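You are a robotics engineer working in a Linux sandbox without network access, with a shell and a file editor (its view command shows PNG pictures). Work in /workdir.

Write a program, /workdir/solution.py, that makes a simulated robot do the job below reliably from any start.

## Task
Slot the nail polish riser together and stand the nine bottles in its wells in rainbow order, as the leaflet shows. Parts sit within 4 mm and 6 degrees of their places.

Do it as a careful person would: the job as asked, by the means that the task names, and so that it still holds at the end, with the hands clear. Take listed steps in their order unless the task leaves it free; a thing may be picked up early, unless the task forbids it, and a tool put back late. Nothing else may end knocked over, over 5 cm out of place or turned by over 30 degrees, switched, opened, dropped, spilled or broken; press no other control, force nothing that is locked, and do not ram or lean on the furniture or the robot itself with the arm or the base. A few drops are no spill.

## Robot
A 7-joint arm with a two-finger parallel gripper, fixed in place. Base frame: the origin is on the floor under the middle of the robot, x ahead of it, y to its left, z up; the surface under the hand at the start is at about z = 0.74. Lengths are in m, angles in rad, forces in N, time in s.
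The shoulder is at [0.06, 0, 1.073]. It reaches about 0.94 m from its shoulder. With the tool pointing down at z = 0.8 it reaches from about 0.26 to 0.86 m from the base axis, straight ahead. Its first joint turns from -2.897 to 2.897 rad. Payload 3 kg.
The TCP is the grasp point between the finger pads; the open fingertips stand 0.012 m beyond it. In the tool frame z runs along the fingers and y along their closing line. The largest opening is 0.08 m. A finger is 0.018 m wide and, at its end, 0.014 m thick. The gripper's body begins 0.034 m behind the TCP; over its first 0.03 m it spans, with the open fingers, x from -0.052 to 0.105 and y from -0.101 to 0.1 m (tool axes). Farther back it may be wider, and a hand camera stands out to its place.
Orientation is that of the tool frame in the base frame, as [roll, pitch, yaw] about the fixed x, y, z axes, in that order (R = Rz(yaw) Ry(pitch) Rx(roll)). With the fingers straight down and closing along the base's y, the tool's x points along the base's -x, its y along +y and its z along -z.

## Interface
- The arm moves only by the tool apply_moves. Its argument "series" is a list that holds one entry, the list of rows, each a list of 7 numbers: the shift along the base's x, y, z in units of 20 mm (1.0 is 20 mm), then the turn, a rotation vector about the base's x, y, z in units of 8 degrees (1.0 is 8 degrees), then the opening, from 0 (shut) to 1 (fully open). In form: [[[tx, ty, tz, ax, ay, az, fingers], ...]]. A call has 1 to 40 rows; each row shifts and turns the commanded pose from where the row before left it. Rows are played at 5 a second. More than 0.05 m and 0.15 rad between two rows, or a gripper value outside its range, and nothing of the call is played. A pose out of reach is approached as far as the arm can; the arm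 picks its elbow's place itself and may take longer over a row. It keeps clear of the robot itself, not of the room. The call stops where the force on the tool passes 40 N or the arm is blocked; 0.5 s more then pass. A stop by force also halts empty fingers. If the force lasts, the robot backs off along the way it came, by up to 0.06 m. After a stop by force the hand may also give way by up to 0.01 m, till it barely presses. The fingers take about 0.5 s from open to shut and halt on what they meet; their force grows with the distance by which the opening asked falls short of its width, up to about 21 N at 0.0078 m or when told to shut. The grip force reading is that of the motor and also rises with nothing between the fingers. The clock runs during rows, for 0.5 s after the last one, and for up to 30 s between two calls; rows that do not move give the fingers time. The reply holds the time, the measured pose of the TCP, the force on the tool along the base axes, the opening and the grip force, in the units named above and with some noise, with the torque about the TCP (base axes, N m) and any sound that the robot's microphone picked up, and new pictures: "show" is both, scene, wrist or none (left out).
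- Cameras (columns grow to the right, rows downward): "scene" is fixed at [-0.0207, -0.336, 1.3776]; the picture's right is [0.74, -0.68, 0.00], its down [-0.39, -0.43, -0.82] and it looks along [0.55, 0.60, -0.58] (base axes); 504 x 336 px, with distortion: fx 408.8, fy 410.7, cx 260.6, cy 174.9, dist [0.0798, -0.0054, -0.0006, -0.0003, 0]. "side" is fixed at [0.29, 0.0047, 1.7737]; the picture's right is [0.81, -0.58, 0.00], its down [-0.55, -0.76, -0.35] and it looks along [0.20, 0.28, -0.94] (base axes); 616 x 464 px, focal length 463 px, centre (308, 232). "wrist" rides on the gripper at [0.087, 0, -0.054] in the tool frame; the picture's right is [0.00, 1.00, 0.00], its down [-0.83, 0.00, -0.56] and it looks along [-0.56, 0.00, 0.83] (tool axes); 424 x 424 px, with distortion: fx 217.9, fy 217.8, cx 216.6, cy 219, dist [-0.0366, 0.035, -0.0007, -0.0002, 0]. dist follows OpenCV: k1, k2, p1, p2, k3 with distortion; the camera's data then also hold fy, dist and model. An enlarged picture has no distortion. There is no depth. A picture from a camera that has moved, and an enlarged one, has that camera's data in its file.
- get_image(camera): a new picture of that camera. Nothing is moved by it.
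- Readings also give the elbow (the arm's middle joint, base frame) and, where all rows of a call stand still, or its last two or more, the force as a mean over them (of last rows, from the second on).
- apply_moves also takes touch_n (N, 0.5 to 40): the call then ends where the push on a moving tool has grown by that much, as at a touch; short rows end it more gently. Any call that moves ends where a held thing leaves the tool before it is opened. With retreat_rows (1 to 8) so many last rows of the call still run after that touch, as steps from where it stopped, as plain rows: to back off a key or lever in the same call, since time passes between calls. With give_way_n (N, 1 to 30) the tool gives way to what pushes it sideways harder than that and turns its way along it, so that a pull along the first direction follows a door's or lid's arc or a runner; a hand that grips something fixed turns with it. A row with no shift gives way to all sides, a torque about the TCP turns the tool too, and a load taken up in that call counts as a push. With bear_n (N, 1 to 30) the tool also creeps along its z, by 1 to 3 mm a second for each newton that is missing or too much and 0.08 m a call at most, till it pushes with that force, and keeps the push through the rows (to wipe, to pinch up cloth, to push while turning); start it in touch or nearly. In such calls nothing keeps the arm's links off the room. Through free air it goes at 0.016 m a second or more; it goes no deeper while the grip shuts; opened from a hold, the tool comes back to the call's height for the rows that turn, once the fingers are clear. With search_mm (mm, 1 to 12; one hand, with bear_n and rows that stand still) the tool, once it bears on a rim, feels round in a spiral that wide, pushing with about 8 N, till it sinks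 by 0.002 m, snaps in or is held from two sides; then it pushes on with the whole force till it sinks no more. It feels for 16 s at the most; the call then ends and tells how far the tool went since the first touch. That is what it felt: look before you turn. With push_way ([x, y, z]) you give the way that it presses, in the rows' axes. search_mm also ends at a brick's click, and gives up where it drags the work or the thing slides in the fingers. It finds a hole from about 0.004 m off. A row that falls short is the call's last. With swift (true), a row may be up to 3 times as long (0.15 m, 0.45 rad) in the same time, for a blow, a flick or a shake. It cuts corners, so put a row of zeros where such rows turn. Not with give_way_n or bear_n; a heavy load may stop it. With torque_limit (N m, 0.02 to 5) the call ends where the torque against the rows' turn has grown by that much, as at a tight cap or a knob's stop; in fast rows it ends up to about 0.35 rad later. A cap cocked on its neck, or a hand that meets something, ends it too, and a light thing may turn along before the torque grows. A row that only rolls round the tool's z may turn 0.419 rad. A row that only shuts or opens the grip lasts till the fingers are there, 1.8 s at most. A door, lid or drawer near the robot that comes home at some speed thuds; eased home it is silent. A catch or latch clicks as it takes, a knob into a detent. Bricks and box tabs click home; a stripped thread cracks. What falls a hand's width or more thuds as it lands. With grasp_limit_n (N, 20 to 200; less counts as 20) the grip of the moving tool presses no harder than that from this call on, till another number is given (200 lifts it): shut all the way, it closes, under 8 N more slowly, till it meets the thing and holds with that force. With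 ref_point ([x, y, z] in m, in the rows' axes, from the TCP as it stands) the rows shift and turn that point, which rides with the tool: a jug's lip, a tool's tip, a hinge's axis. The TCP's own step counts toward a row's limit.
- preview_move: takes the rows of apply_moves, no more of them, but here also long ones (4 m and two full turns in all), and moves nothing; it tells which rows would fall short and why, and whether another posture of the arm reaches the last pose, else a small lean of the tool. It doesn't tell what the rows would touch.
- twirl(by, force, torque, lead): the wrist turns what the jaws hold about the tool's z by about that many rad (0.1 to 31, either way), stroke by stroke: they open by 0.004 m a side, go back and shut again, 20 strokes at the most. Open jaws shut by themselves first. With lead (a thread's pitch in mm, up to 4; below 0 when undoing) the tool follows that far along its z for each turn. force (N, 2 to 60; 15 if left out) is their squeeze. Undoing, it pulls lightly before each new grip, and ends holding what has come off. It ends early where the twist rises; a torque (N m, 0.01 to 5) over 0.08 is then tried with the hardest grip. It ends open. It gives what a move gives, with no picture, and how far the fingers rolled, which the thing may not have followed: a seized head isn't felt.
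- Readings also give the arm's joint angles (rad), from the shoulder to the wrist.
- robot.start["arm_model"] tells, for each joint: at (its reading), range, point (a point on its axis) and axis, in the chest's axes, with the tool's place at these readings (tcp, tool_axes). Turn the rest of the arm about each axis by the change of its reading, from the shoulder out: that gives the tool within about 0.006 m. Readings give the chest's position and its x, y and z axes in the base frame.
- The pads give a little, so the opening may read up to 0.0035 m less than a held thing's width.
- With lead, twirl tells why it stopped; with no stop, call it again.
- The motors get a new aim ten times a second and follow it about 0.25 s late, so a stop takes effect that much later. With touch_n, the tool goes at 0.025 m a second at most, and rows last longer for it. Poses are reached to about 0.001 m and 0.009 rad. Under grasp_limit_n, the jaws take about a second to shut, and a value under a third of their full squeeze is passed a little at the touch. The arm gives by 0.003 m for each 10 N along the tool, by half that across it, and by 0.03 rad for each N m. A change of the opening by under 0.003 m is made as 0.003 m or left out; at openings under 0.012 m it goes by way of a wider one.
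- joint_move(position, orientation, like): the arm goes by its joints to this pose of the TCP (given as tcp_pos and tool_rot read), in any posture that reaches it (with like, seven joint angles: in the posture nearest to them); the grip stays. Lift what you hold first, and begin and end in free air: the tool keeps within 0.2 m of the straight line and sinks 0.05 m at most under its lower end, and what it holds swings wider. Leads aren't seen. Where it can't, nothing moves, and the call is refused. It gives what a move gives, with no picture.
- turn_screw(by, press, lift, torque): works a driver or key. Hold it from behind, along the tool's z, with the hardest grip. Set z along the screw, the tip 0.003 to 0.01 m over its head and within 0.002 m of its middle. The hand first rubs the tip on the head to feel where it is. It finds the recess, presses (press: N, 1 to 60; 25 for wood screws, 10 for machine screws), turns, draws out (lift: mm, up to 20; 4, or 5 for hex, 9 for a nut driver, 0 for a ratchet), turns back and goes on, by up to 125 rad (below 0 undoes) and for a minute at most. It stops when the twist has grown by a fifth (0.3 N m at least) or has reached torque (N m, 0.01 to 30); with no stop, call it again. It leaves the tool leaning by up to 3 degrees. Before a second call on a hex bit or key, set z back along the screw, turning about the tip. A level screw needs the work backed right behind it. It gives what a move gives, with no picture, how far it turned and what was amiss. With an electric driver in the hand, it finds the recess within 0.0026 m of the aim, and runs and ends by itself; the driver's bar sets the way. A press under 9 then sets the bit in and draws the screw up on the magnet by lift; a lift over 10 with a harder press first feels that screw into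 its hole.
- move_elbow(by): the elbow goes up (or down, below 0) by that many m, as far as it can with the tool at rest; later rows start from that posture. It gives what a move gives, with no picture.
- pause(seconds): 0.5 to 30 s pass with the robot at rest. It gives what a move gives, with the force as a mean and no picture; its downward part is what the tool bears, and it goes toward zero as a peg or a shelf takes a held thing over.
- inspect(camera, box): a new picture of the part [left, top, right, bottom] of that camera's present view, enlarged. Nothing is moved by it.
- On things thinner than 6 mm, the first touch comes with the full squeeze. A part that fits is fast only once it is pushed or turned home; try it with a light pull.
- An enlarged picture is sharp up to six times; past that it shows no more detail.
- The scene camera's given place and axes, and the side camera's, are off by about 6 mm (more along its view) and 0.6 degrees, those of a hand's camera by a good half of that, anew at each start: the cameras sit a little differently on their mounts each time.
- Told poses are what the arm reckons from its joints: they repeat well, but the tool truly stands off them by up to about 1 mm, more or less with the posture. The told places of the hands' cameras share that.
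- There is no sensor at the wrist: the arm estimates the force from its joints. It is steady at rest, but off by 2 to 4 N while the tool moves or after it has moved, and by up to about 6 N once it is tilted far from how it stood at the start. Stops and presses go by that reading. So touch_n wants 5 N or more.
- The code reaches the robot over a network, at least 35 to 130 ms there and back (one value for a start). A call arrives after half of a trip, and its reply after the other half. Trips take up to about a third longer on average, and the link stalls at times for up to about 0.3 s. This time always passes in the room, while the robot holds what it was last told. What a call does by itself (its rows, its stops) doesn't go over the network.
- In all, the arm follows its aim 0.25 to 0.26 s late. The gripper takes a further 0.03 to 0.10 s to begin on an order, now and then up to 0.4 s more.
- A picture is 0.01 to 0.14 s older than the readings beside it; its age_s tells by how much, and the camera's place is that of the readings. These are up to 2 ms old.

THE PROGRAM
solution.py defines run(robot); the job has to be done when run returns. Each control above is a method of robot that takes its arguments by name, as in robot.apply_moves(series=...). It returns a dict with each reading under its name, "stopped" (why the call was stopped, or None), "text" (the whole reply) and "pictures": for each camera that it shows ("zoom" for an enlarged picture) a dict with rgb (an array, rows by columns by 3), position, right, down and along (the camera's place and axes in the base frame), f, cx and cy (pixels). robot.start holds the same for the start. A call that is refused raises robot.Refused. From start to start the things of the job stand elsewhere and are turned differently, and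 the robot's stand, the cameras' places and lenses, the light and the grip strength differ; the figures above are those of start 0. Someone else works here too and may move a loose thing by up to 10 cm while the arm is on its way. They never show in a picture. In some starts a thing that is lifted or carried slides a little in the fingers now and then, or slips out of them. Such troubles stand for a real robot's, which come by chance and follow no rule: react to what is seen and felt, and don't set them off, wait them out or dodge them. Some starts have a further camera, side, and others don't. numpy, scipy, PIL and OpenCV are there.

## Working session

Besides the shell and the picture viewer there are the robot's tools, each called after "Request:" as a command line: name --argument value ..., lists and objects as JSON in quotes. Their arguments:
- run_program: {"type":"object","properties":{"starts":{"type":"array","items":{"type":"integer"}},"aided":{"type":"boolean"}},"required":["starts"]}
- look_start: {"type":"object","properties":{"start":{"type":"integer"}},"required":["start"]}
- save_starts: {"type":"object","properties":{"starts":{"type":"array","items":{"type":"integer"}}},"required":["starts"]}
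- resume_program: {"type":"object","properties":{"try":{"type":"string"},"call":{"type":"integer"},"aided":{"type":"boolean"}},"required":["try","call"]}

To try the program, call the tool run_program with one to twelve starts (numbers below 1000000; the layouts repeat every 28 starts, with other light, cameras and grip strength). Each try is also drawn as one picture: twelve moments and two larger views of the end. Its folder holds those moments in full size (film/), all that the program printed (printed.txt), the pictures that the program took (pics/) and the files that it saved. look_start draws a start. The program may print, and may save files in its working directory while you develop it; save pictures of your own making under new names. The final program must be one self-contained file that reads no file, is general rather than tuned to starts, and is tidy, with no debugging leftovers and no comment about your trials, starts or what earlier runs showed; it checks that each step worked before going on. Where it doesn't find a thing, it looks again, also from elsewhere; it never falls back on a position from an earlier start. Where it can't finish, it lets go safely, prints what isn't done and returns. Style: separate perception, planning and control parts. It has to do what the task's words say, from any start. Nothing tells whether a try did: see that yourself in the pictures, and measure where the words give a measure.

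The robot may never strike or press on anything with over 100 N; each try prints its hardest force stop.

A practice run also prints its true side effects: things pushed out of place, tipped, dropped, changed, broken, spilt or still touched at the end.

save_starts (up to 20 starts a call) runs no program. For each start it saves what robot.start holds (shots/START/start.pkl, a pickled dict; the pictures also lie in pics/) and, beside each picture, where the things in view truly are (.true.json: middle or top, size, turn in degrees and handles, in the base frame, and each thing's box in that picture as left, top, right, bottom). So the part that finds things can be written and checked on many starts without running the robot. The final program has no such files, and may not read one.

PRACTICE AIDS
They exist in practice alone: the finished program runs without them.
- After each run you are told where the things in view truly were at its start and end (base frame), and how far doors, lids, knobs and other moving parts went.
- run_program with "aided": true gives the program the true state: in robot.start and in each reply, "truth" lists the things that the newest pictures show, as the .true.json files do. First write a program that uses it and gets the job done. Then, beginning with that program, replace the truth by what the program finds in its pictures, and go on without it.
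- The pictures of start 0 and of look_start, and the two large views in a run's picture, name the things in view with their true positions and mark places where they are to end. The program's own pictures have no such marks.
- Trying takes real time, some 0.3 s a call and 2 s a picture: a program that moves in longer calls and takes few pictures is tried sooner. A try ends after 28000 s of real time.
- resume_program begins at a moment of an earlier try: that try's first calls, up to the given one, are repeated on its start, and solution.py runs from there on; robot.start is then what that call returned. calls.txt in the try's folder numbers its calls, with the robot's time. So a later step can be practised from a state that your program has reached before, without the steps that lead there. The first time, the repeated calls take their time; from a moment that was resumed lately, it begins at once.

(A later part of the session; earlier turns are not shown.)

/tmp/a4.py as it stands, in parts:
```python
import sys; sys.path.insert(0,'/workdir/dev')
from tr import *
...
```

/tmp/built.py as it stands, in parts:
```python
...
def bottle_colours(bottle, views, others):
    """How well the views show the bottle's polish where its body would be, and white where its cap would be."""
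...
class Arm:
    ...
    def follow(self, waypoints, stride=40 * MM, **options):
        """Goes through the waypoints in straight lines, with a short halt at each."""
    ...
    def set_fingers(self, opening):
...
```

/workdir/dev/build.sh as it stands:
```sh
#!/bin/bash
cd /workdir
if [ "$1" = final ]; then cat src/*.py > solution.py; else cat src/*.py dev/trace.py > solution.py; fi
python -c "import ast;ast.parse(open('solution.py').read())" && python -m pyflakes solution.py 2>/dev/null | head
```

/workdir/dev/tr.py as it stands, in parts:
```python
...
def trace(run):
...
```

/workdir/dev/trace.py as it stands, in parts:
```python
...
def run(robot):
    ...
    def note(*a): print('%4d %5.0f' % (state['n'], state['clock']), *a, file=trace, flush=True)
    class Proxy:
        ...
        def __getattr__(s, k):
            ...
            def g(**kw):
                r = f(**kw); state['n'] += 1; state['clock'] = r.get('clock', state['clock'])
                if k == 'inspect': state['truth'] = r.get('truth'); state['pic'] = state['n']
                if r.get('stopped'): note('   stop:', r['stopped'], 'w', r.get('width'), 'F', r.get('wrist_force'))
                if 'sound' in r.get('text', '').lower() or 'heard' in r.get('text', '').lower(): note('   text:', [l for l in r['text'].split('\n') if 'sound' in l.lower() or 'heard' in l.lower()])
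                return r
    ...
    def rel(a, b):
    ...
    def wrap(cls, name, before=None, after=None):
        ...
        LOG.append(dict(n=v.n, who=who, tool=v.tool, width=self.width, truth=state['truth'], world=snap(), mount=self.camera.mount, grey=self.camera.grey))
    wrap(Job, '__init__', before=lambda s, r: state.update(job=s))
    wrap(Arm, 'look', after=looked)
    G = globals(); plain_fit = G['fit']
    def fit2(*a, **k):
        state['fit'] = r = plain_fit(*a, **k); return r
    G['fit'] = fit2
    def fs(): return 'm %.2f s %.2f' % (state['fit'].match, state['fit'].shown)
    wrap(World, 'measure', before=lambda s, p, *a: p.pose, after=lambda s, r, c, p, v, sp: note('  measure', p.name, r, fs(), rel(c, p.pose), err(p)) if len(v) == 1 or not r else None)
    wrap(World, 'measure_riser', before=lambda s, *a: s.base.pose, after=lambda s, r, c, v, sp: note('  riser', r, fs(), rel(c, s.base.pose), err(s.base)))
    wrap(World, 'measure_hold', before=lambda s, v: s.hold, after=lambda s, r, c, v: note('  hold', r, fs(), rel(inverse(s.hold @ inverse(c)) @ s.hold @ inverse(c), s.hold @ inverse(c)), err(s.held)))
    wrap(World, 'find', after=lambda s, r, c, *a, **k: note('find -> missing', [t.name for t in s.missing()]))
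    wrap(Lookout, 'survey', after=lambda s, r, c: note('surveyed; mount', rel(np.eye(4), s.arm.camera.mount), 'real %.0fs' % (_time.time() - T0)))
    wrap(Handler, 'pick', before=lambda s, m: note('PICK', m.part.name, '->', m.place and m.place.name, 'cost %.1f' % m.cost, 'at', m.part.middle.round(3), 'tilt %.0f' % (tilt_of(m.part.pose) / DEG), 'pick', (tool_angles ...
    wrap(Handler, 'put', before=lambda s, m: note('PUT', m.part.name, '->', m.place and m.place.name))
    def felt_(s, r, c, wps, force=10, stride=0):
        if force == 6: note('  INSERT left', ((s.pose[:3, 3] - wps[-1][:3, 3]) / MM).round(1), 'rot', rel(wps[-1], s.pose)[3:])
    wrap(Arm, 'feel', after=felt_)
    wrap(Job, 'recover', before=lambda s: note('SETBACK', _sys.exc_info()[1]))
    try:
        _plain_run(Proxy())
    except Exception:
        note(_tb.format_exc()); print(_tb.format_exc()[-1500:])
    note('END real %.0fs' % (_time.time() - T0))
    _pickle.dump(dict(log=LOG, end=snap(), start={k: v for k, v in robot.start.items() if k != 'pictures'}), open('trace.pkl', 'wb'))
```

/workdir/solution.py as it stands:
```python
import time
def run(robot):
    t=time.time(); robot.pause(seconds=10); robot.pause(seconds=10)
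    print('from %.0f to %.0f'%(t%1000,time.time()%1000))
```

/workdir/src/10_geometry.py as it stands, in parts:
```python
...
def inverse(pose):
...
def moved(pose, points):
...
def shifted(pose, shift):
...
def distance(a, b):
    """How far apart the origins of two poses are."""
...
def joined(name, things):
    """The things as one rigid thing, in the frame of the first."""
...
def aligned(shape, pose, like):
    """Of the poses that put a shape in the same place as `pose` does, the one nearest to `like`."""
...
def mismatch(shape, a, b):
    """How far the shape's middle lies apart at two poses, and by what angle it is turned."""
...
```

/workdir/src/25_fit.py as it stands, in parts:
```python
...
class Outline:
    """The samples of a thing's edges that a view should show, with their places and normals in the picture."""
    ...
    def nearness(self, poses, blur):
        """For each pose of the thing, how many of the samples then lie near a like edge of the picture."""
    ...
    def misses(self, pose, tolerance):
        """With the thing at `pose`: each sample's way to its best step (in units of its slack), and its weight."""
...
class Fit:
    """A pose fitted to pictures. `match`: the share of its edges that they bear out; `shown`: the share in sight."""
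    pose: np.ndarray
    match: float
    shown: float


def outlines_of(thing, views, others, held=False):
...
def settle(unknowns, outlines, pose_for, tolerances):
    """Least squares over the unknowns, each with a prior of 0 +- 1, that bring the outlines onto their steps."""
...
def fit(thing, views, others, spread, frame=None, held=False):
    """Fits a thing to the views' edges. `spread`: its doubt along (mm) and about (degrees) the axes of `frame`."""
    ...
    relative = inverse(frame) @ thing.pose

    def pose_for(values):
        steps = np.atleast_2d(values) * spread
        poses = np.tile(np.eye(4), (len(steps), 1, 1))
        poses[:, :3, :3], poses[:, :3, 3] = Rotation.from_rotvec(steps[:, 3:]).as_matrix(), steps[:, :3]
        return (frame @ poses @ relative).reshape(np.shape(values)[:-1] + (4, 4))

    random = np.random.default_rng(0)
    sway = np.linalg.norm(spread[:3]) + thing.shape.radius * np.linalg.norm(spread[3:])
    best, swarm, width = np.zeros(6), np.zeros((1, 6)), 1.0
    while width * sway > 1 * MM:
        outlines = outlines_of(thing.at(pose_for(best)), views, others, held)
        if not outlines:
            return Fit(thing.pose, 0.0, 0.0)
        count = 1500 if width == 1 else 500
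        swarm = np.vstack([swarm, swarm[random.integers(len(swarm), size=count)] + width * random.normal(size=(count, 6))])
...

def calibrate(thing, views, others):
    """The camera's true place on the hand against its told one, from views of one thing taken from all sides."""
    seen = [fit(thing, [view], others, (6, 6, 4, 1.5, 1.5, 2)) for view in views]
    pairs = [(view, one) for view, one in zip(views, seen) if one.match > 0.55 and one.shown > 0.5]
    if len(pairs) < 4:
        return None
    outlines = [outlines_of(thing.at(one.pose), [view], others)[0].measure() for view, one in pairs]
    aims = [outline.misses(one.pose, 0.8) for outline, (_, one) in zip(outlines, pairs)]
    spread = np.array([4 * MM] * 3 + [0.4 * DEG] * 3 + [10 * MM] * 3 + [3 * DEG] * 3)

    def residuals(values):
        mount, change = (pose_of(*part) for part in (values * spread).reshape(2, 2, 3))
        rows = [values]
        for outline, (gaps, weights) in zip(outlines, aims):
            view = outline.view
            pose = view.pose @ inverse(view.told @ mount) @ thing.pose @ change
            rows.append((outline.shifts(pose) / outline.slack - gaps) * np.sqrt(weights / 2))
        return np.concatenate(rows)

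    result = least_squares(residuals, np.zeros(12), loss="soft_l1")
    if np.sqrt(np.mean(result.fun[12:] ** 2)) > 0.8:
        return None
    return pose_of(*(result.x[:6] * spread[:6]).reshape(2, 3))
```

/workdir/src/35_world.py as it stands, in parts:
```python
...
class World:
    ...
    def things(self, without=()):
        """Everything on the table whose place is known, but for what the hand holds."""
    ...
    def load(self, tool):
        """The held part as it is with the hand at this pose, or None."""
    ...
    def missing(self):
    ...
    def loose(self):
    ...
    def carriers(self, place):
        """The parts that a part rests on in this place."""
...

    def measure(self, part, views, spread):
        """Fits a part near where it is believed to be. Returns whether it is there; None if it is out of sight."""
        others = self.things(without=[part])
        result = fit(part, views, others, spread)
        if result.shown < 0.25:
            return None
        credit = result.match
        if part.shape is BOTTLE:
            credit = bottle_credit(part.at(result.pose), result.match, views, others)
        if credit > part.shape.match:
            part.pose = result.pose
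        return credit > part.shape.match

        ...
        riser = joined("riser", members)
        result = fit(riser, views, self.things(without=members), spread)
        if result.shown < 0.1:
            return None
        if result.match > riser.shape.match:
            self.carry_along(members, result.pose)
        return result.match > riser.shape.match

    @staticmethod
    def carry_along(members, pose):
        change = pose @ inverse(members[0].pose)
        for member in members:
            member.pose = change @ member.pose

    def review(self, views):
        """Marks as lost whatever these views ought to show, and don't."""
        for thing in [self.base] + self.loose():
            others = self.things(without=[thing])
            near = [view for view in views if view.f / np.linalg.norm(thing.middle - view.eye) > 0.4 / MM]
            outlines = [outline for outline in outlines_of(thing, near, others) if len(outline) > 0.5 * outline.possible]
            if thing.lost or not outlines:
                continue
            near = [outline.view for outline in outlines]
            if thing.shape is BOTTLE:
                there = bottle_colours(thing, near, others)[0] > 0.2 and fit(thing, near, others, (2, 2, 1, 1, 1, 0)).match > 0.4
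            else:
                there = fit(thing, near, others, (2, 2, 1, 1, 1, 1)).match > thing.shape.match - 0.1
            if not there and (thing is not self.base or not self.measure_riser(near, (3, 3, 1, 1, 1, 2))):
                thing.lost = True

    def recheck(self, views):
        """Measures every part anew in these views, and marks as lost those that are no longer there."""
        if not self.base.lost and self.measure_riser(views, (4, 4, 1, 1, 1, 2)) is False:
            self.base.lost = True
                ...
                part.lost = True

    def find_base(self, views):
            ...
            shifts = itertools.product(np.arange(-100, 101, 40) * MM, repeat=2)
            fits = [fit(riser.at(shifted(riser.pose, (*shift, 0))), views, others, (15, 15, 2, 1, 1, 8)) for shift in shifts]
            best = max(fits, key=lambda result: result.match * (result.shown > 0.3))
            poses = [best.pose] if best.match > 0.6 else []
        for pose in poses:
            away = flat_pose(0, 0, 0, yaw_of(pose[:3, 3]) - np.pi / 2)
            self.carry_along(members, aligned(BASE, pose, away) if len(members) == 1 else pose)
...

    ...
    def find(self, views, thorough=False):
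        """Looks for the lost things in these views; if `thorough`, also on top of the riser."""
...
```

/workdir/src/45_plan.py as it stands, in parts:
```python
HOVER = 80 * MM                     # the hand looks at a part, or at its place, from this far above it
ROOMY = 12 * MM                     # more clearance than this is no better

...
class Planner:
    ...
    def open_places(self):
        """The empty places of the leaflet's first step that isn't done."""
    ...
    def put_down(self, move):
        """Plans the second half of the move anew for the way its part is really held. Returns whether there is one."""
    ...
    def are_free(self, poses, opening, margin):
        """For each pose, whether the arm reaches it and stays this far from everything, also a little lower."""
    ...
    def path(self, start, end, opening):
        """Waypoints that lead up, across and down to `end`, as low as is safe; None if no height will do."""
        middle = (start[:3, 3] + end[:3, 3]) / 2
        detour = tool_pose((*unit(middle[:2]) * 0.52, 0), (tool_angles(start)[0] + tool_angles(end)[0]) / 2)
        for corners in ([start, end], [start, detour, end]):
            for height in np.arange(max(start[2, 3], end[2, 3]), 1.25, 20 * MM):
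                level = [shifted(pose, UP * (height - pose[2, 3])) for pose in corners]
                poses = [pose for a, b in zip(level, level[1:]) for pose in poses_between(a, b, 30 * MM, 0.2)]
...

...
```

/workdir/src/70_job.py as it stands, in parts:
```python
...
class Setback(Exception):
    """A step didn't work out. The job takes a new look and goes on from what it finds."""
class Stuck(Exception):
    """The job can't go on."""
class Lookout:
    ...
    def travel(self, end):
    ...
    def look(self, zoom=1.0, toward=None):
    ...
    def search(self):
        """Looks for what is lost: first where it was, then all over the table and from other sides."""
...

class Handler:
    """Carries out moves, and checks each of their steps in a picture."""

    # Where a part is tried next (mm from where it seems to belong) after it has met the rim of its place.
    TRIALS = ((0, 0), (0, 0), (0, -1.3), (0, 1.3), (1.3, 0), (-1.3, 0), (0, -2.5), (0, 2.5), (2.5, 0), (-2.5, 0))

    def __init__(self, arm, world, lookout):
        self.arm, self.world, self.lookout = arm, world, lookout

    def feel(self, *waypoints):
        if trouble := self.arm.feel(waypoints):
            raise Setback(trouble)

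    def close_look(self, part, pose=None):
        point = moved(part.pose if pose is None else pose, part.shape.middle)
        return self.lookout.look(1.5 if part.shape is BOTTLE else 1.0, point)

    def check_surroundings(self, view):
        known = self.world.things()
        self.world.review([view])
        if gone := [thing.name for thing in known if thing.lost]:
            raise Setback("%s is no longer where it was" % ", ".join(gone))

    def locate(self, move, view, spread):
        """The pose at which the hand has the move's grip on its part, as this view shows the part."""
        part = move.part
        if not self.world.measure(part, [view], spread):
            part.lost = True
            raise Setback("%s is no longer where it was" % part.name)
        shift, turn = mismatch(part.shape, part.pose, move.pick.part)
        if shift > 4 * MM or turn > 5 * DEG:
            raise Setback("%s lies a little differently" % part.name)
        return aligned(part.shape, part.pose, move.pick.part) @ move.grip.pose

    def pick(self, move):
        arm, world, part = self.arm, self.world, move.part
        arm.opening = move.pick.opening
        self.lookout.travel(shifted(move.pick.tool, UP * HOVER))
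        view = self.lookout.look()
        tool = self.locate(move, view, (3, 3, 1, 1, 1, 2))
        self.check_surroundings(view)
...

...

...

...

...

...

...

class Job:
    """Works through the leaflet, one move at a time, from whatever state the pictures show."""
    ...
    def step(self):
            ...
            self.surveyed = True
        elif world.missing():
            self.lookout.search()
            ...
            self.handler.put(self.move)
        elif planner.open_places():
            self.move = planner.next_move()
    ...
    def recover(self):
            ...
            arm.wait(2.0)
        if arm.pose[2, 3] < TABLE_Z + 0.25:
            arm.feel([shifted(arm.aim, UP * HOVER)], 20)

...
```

```bash
cd /workdir; python - <<'EOF'
p='src/25_fit.py'; s=open(p).read()
s=s.replace('''    """A pose fitted to pictures. `match`: the share of its edges that they bear out; `shown`: the share in sight."""
    pose: np.ndarray
    match: float
    shown: float
''','''    """A pose fitted to pictures: the share of the edges in sight that `match`, the share `shown`, and their `count`."""
    pose: np.ndarray
    match: float = 0.0
    shown: float = 0.0
    count: int = 0
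''')
old=s[s.index('    random = np.random.default_rng(0)'):s.index('def calibrate(')]
new='''    def refined(values):
        for tolerances in ((2.0, 1.5, 1.5, 1.0), (1.0, 0.8, 0.8)):
            outlines = [outline.measure() for outline in outlines_of(thing.at(pose_for(values)), views, others, held)]
            if not outlines:
                return Fit(thing.pose)
            values = settle(values, outlines, pose_for, tolerances)
        weights = np.concatenate([outline.misses(pose_for(values), 1.0)[1] for outline in outlines])
        shown = max(len(outline) / outline.possible for outline in outlines)
        return Fit(pose_for(values), weights.mean(), shown, len(weights))

    random = np.random.default_rng(0)
    sway = np.linalg.norm(spread[:3]) + thing.shape.radius * np.linalg.norm(spread[3:])
    swarm, width = np.zeros((1, 6)), 1.0
    while width * sway > 1 * MM and (outlines := outlines_of(thing.at(pose_for(swarm[0])), views, others, held)):
        count = 1500 if width == 1 else 500
        swarm = np.vstack([swarm, swarm[random.integers(len(swarm), size=count)] + width * random.normal(size=(count, 6))])
        scores = sum(outline.nearness(pose_for(swarm), 0.3 * width * sway) for outline in outlines)
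        scores = scores / sum(map(len, outlines)) - 0.003 * (swarm ** 2).sum(1)
        swarm, width = swarm[np.argsort(-scores)[:25]], width * 0.55
    near, far = refined(np.zeros(6)), refined(swarm[0])
    return far if far.match > near.match + 0.01 else near


'''
s=s.replace(old,new); open(p,'w').write(s)

p='src/35_world.py'; s=open(p).read()
old=s[s.index('    def measure(self, part, views, spread):'):s.index('    @staticmethod')]
new='''    def take(self, part, tool, grip):
        """Notes that the hand has closed on a part, which the pads centre between them."""
        self.held, self.hold = part, inverse(grip)
        self.hold[[0, 2], 3] = (inverse(tool) @ aligned(part.shape, part.pose, tool @ self.hold))[[0, 2], 3]

    def measure(self, part, views, spread):
        """Fits a part near where it is believed to be. Returns whether it is there; None if it is out of sight."""
        others = self.things(without=[part])
        result = fit(part, views, others, spread)
        if result.count < 25:
            return None
        there = result.match > part.shape.match - 0.05
        if there and part.shape is BOTTLE:
            there = bottle_colours(part.at(result.pose), views, others)[0] > 0.2
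        if there:
            part.pose = result.pose
        return there

    def measure_hold(self, view):
        """Fits the held part in the hand, where it may have slid or swung. Returns whether it is there."""
        def attempt(slide, spread):
            guess = self.load(shifted(view.tool, -UP * slide * MM))
            return fit(guess, [view], self.things(), spread, view.tool, held=True)

        results = [attempt(0, (1.5, 0.4, 1, 0.5, 1.5, 0.5))]
        if results[0].match < 0.8:
            results += [attempt(slide, (4, 0.5, 4, 0.7, 6, 0.7)) for slide in (0, 7, 14, 21)]
        if max(result.match for result in results) < 0.7:
            results.append(attempt(8, (12, 1, 12, 2, 25, 2)))
        best = max(results, key=lambda result: result.match * (result.count > 40))
        if best.match > 0.6:
            self.held.pose, self.hold = best.pose, inverse(view.tool) @ best.pose
        return best.match > 0.6

    def measure_riser(self, views, spread):
        """As `measure`, for the base and everything that sits on it, as one."""
        members = self.riser()
        riser = joined("riser", members)
        result = fit(riser, views, self.things(without=members), spread)
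        if result.count < 25:
            return None
        if result.match > riser.shape.match:
            self.carry_along(members, result.pose)
        return result.match > riser.shape.match

'''
s=s.replace(old,new)
old=s[s.index('    def review(self, views):'):s.index('    def recheck(self, views):')]
new='''    def review(self, view):
        """Marks as lost every loose part that this view ought to show well, and doesn't."""
        for part in self.loose():
            outline = Outline(view, part, self.things(without=[part]))
            if len(outline) > 0.5 * outline.possible and outline.scale.mean() > 0.6 / MM:
                pose = part.pose
                part.lost = self.measure(part, [view], (1.5, 1.5, 1, 0.5, 0.5, 0.5)) is False
                part.pose = pose

'''
s=s.replace(old,new)
s=s.replace('''            best = max(fits, key=lambda result: result.match * (result.shown > 0.3))
''','''            best = max(fits, key=lambda result: result.match * (result.count > 100))
''')
s=s.replace("(*shift, 0))), views, others, (15, 15, 2, 1, 1, 8))","(*shift, 0))), views[-2:], others, (15, 15, 2, 1, 1, 8))")
open(p,'w').write(s)

p='src/45_plan.py'; s=open(p).read()
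s=s.replace('''ROOMY = 12 * MM ''','''CRUISE_Z = FELT_Z + BOTTLE_HEIGHT + 15 * MM    # fingers and load cross the table at this height at least
ROOMY = 12 * MM ''')
s=s.replace('''            for height in np.arange(max(start[2, 3], end[2, 3]), 1.25, 20 * MM):
''','''            for height in np.arange(max(start[2, 3], end[2, 3], lowest), 1.25, 15 * MM):
''')
s=s.replace('''        middle = (start[:3, 3] + end[:3, 3]) / 2
        detour =''','''        load = self.world.load(start)
        hanging = start[2, 3] - moved(load.pose, load.shape.corners)[:, 2].min() if load else 20 * MM
        lowest = CRUISE_Z + hanging if distance(start, end) > 30 * MM else 0
        middle = (start[:3, 3] + end[:3, 3]) / 2
        detour =''')
open(p,'w').write(s)

p='src/70_job.py'; s=open(p).read()
old=s[s.index('class Handler:'):s.index('class Job:')]
new='''class Handler:
    """Carries out moves, and checks each of their steps in a picture."""

    # Where a part is tried next (mm from where it seems to belong) after it has met the rim of its place.
    TRIALS = ((0, 0), (0, 0), (0, -1.3), (0, 1.3), (1.3, 0), (-1.3, 0), (0, -2.5), (0, 2.5), (2.5, 0), (-2.5, 0))

    def __init__(self, arm, world, lookout):
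        self.arm, self.world, self.lookout = arm, world, lookout

    def feel(self, *waypoints):
        if trouble := self.arm.feel(waypoints):
            raise Setback(trouble)

    def rise(self, height):
        if trouble := self.arm.follow([shifted(self.arm.aim, UP * height)], 20 * MM):
            raise Setback(trouble)

    def close_look(self, shape, pose):
        return self.lookout.look(1.5 if shape is BOTTLE else 1.0, moved(pose, shape.middle))

    def check_surroundings(self, view):
        self.world.review(view)
        if gone := self.world.missing():
            raise Setback("%s is no longer where it was" % gone[0].name)

    def check_hold(self, view):
        if not self.world.measure_hold(view):
            raise Setback("%s isn't seen in the hand" % self.world.held.name)

    def locate(self, move, view, spread):
        """The pose at which the hand has the move's grip on its part, as this view shows the part."""
        part = move.part
        if not self.world.measure(part, [view], spread):
            part.lost = True
            raise Setback("%s is no longer where it was" % part.name)
        shift, turn = mismatch(part.shape, part.pose, move.pick.part)
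        if shift > 5 * MM or turn > 6 * DEG:
            raise Setback("%s lies a little differently" % part.name)
        return aligned(part.shape, part.pose, move.pick.part) @ move.grip.pose

    def pick(self, move):
        arm, part = self.arm, move.part
        arm.opening = move.pick.opening
        self.lookout.travel(shifted(move.pick.tool, UP * HOVER))
        view = self.lookout.look()
        tool = self.locate(move, view, (3, 3, 1, 1, 1, 2))
        self.check_surroundings(view)
        self.feel(shifted(tool, UP * 60 * MM), tool)
        tool = self.locate(move, self.close_look(part.shape, part.pose), (1.5, 1.5, 0.7, 0.7, 0.7, 1))
        if distance(tool, arm.pose) > 2 * MM:
            self.feel(tool)
        arm.set_fingers(0)
        if abs(arm.width - move.grip.width) > 4 * MM:
            arm.set_fingers(move.pick.opening)
            part.lost = True
            raise Setback("the fingers didn't close on %s" % part.name)
        self.world.take(part, arm.pose, move.grip.pose)
        self.rise(25 * MM)

    def carry(self, move):
        """Takes the held part to above where it is to go. Returns whether it is still held as it was."""
        hold = self.world.hold
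        self.lookout.travel(shifted(move.put.tool, UP * HOVER))
        view = self.lookout.look()
        self.check_hold(view)
        if move.place:
            self.measure_seat(move, view, (3, 3, 1, 0.5, 0.5, 1.5))
        else:
            self.check_surroundings(view)
        shift, turn = mismatch(move.part.shape, hold, self.world.hold)
        return shift < 25 * MM and turn < 6 * DEG

    def measure_seat(self, move, view, spread):
        """The pose that the move's part gets in its place, as this view shows the riser."""
        world, place = self.world, move.place
        if world.measure_riser([view], spread) is False:
            world.base.lost = True
            raise Setback("the riser is no longer where it was")
        for _, carrier in world.carriers(place):
            world.measure(carrier, [view], (0.5, 0.5, 0.3, 0.2, 0.4, 0.2))
        seat = aligned(place.shape, world.seat(place), move.put.part)
        if distance(seat, move.put.part) > 5 * MM:
            raise Setback("the riser stands a little differently")
        return seat

    def tool_for(self, pose, lift=0.0, offset=(0, 0)):
        """The hand's pose that has the held part at this pose, lifted and shifted along the part's own x and y."""
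        return shifted(pose, UP * lift + pose[:3, :2] @ offset) @ inverse(self.world.hold)

    def put(self, move):
        if move.place:
            self.insert(move)
        else:
            self.set_down(move)
        self.release(move)

    def insert(self, move):
        """Lowers the held part into its place; where it meets the rim, lifts it, looks again and tries anew."""
        arm, world, part, depth = self.arm, self.world, move.part, move.place.depth
        seat = aligned(part.shape, world.seat(move.place), move.put.part)
        self.feel(self.tool_for(seat, 55 * MM), self.tool_for(seat, depth + 12 * MM))
        for offset in np.array(self.TRIALS) * MM:
            view = self.close_look(part.shape, seat)
            self.check_hold(view)
            seat = self.measure_seat(move, view, (1, 1, 0.5, 0.2, 0.2, 0.4))
            arm.feel([self.tool_for(seat, depth + 4 * MM, offset), self.tool_for(seat, -3 * MM, offset)], 6, 3 * MM)
            self.check_hold(self.close_look(part.shape, seat))
            shift, turn = mismatch(part.shape, part.pose, seat)
            if shift < 3.5 * MM and turn < 3 * DEG:
                part.pose = seat
                return
            self.rise(depth + 8 * MM - (part.pose[2, 3] - seat[2, 3]))
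        move.place, move.put.part = None, move.pick.part
        raise Setback("%s won't go into its place" % part.name)

    def set_down(self, move):
        self.feel(self.tool_for(move.put.part, 55 * MM), self.tool_for(move.put.part, 15 * MM))
        self.check_hold(self.close_look(move.part.shape, move.put.part))
        self.arm.feel([self.tool_for(move.put.part, 6 * MM), self.tool_for(move.put.part, -5 * MM)], 6, 3 * MM)
        move.part.pose = self.arm.pose @ self.world.hold

    def release(self, move):
        world, part = self.world, move.part
        self.arm.set_fingers(move.put.opening)
        world.held = None
        self.rise(HOVER)
        view = self.lookout.look()
        if move.place:
            world.measure_riser([view], (1, 1, 0.5, 0.2, 0.2, 0.4))
        if not world.measure(part, [view], (0.7, 0.7, 0.5, 0.5, 0.7, 0.5) if move.place else (2, 2, 2, 1, 1, 2)):
            part.lost = True
            raise Setback("%s didn't stay where it was put" % part.name)


'''
s=s.replace(old,new)
old=s[s.index('        elif world.missing():'):s.index('        elif planner.open_places():')]
new='''        elif world.held and not world.base.lost:
            if not planner.put_down(self.move):
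                raise Stuck("there is no room to put %s down" % world.held.name)
            if self.handler.carry(self.move):
                self.handler.put(self.move)
        elif world.missing():
            self.lookout.search()
            if world.missing():
                raise Stuck("%s can't be found" % world.missing()[0].name)
'''
s=s.replace(old,new)
s=s.replace('''        if arm.pose[2, 3] < TABLE_Z + 0.25:
''','''        if not all(self.planner.are_free([arm.aim], OPEN, 8 * MM)):
''')
s=s.replace('''        self.world.review(view)
        if gone := self.world.missing():''','''        known = self.world.loose()
        self.world.review(view)
        if gone := [part for part in known if part.lost]:''')
open(p,'w').write(s)
p='dev/trace.py'; s=open(p).read()
s=s.replace("def fs(): return 'm %.2f s %.2f' % (state['fit'].match, state['fit'].shown)","def fs(): return 'm %.2f n %d' % (state['fit'].match, state['fit'].count)")
s=s.replace("if len(v) == 1 or not r else None)","if r is False or (len(v) == 1 and r and 'review' not in [f.name for f in _tb.extract_stack()]) else None)")
s=s.replace("wrap(Handler, 'put', before=","wrap(Handler, 'carry', before=")
s=s.replace("rel(inverse(s.hold @ inverse(c)) @ s.hold @ inverse(c), s.hold @ inverse(c))","rel(np.eye(4), s.hold @ inverse(c))")
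s=s.replace("if r.get('stopped'): note(","if r.get('stopped') and kw.get('touch_n') != 6: note(")
s=s.replace("    note('END real %.0fs' % (_time.time() - T0))","    import resource; note('END real %.0fs cpu %.0fs mem %d' % (_time.time() - T0, _time.process_time(), resource.getrusage(0).ru_maxrss / 1024))")
open(p,'w').write(s)
EOF
dev/build.sh; python /tmp/a4.py | cut -c1-200
cat > /tmp/a5.py <<'EOF'
import sys; sys.path.insert(0,'/workdir/dev')
from tr import *
T=trace('012')
for n in [22,52,100]:
    v,W=view(T,n); t=time.time(); W.review(v); print(n,[p.name for p in W.missing()],time.time()-t)
for ns in [(113,115),(133,135)]:
    V=[view(T,n)[0] for n in ns]; W=view(T,ns[0])[1]; t=time.time(); W.recheck(V); print([p.name for p in W.missing()],time.time()-t); W.find(V); print([p.name for p in W.missing()],time.time()-t)
EOF
python /tmp/a5.py
```

```text
27 [35.8  0.5 23.1] 0 | [36.   0.1 23.6 -0.1  0.3  0.1] m0.84 t0.1 | [35.9  0.1 23.7 -0.1  0.4  0.1] m0.85 t0.0 0.05s
29 [35.3  0.1 22.8] 3 | [36.   0.2 23.6 -0.1  0.2  0.1] m0.87 t2.9 | [36.   0.2 23.7 -0.1  0.2  0.1] m0.87 t2.9 0.05s
32 [35.7  0.4 22.5] 3 | [36.   0.1 23.6 -0.   0.3  0.1] m0.93 t2.8 | [36.   0.1 23.6 -0.   0.3  0.1] m0.93 t2.7 0.05s
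35 [36.  -0.2 22.6] 0 | [36.   0.2 23.6 -0.   0.2  0.1] m0.91 t0.5 | [36.   0.2 23.6 -0.   0.2  0.1] m0.91 t0.5 0.04s
38 [35.5  0.4 22.8] 1 | [36.   0.1 23.6 -0.   0.3  0.1] m0.86 t0.7 | [37.4  0.1 22.5 -0.   1.7  0.1] m0.77 t2.0 0.07s
44 [35.5  0.9 22.1] 1 | [36.   0.2 23.6 -0.1  0.2  0.1] m0.87 t0.5 | [36.   0.2 23.6 -0.1  0.2  0.1] m0.87 t0.5 0.07s
57 [33.4  0.3 42. ] 3 | [35.2  0.1 23.4  0.   1.4  0.1] m0.53 t1.1 | [33.6  0.  42.8 -0.  -2.5  0.1] m0.79 t2.8 0.05s
59 [33.8  0.5 41. ] 3 | [35.5  0.4 21.9 -0.1  1.2  0.2] m0.49 t6.2 | [33.7  0.1 42.8 -0.  -2.3  0. ] m0.81 t2.7 0.05s
62 [33.3  0.2 41.6] 2 | [35.5  0.3 22.  -0.1  1.1  0.2] m0.53 t5.7 | [33.7  0.1 42.6 -0.  -2.5  0. ] m0.77 t2.1 0.08s
68 [34.5  0.5 40.5] 2 | [35.   0.2 22.2 -0.   1.1  0.2] m0.53 t3.8 | [34.3  0.1 42.8 -0.   1.1  0. ] m0.76 t3.8 0.08s
74 [35.7  0.4 39.7] 2 | [35.5  0.2 22.  -0.   2.4  0.1] m0.52 t3.9 | [35.7  0.2 40.3 -0.1  1.1  0.1] m0.79 t2.5 0.08s
80 [36.6  0.2 37.8] 2 | [36.6  0.2 23.1 -0.1 -0.2  0.1] m0.57 t1.3 | [37.   0.2 38.7 -0.1  3.   0.1] m0.81 t1.9 0.07s
86 [36.7  0.8 37.3] 3 | [36.5  0.3 23.1 -0.1 -0.2  0.1] m0.55 t0.3 | [37.   0.3 38.8 -0.1  2.9  0.1] m0.82 t3.1 0.08s
92 [36.5  0.2 37.3] 0 | [36.5  0.2 23.3 -0.1 -0.2  0.1] m0.53 t2.5 | [37.   0.3 38.7 -0.1  2.8  0.1] m0.80 t0.7 0.07s
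95 [36.3  0.5 38.2] 0 | [36.5  0.2 23.2 -0.  -0.2  0.1] m0.56 t2.6 | [36.9  0.2 38.8 -0.1  2.8  0.1] m0.83 t0.6 0.08s
22 [] 0.3340423107147217
52 [] 0.3093709945678711
100 [] 0.20362544059753418
['base'] 0.7901656627655029
['base'] 5.969348669052124
['base'] 1.3761827945709229
[] 8.55871033668518
```

```bash
cd /workdir; python - <<'EOF'
p='src/35_world.py'; s=open(p).read()
old=s[s.index('            riser = joined("riser", members)\n            shifts'):s.index('        for pose in poses:\n            away')]
new='''            riser = joined("riser", members)
            shifts = sorted(itertools.product(np.arange(-90, 91, 30) * MM, repeat=2), key=np.linalg.norm)
            fits = (fit(riser.at(shifted(riser.pose, (*shift, 0))), views[-2:], others, (12, 12, 2, 1, 1, 8)) for shift in shifts)
            poses = itertools.islice((result.pose for result in fits if result.match > 0.62 and result.count > 100), 1)
'''
s=s.replace(old,new); open(p,'w').write(s)
EOF
dev/build.sh; python /tmp/a5.py; free -m
```

```text
22 [] 0.5157930850982666
52 [] 0.4533979892730713
100 [] 0.28635191917419434
['base'] 1.211512804031372
['base'] 8.887176275253296
['base'] 1.2492892742156982
[] 1.4159932136535645
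               total        used        free      shared  buff/cache   available
Mem:            3984         318        3566          13         319        3665
Swap:              0           0           0
```

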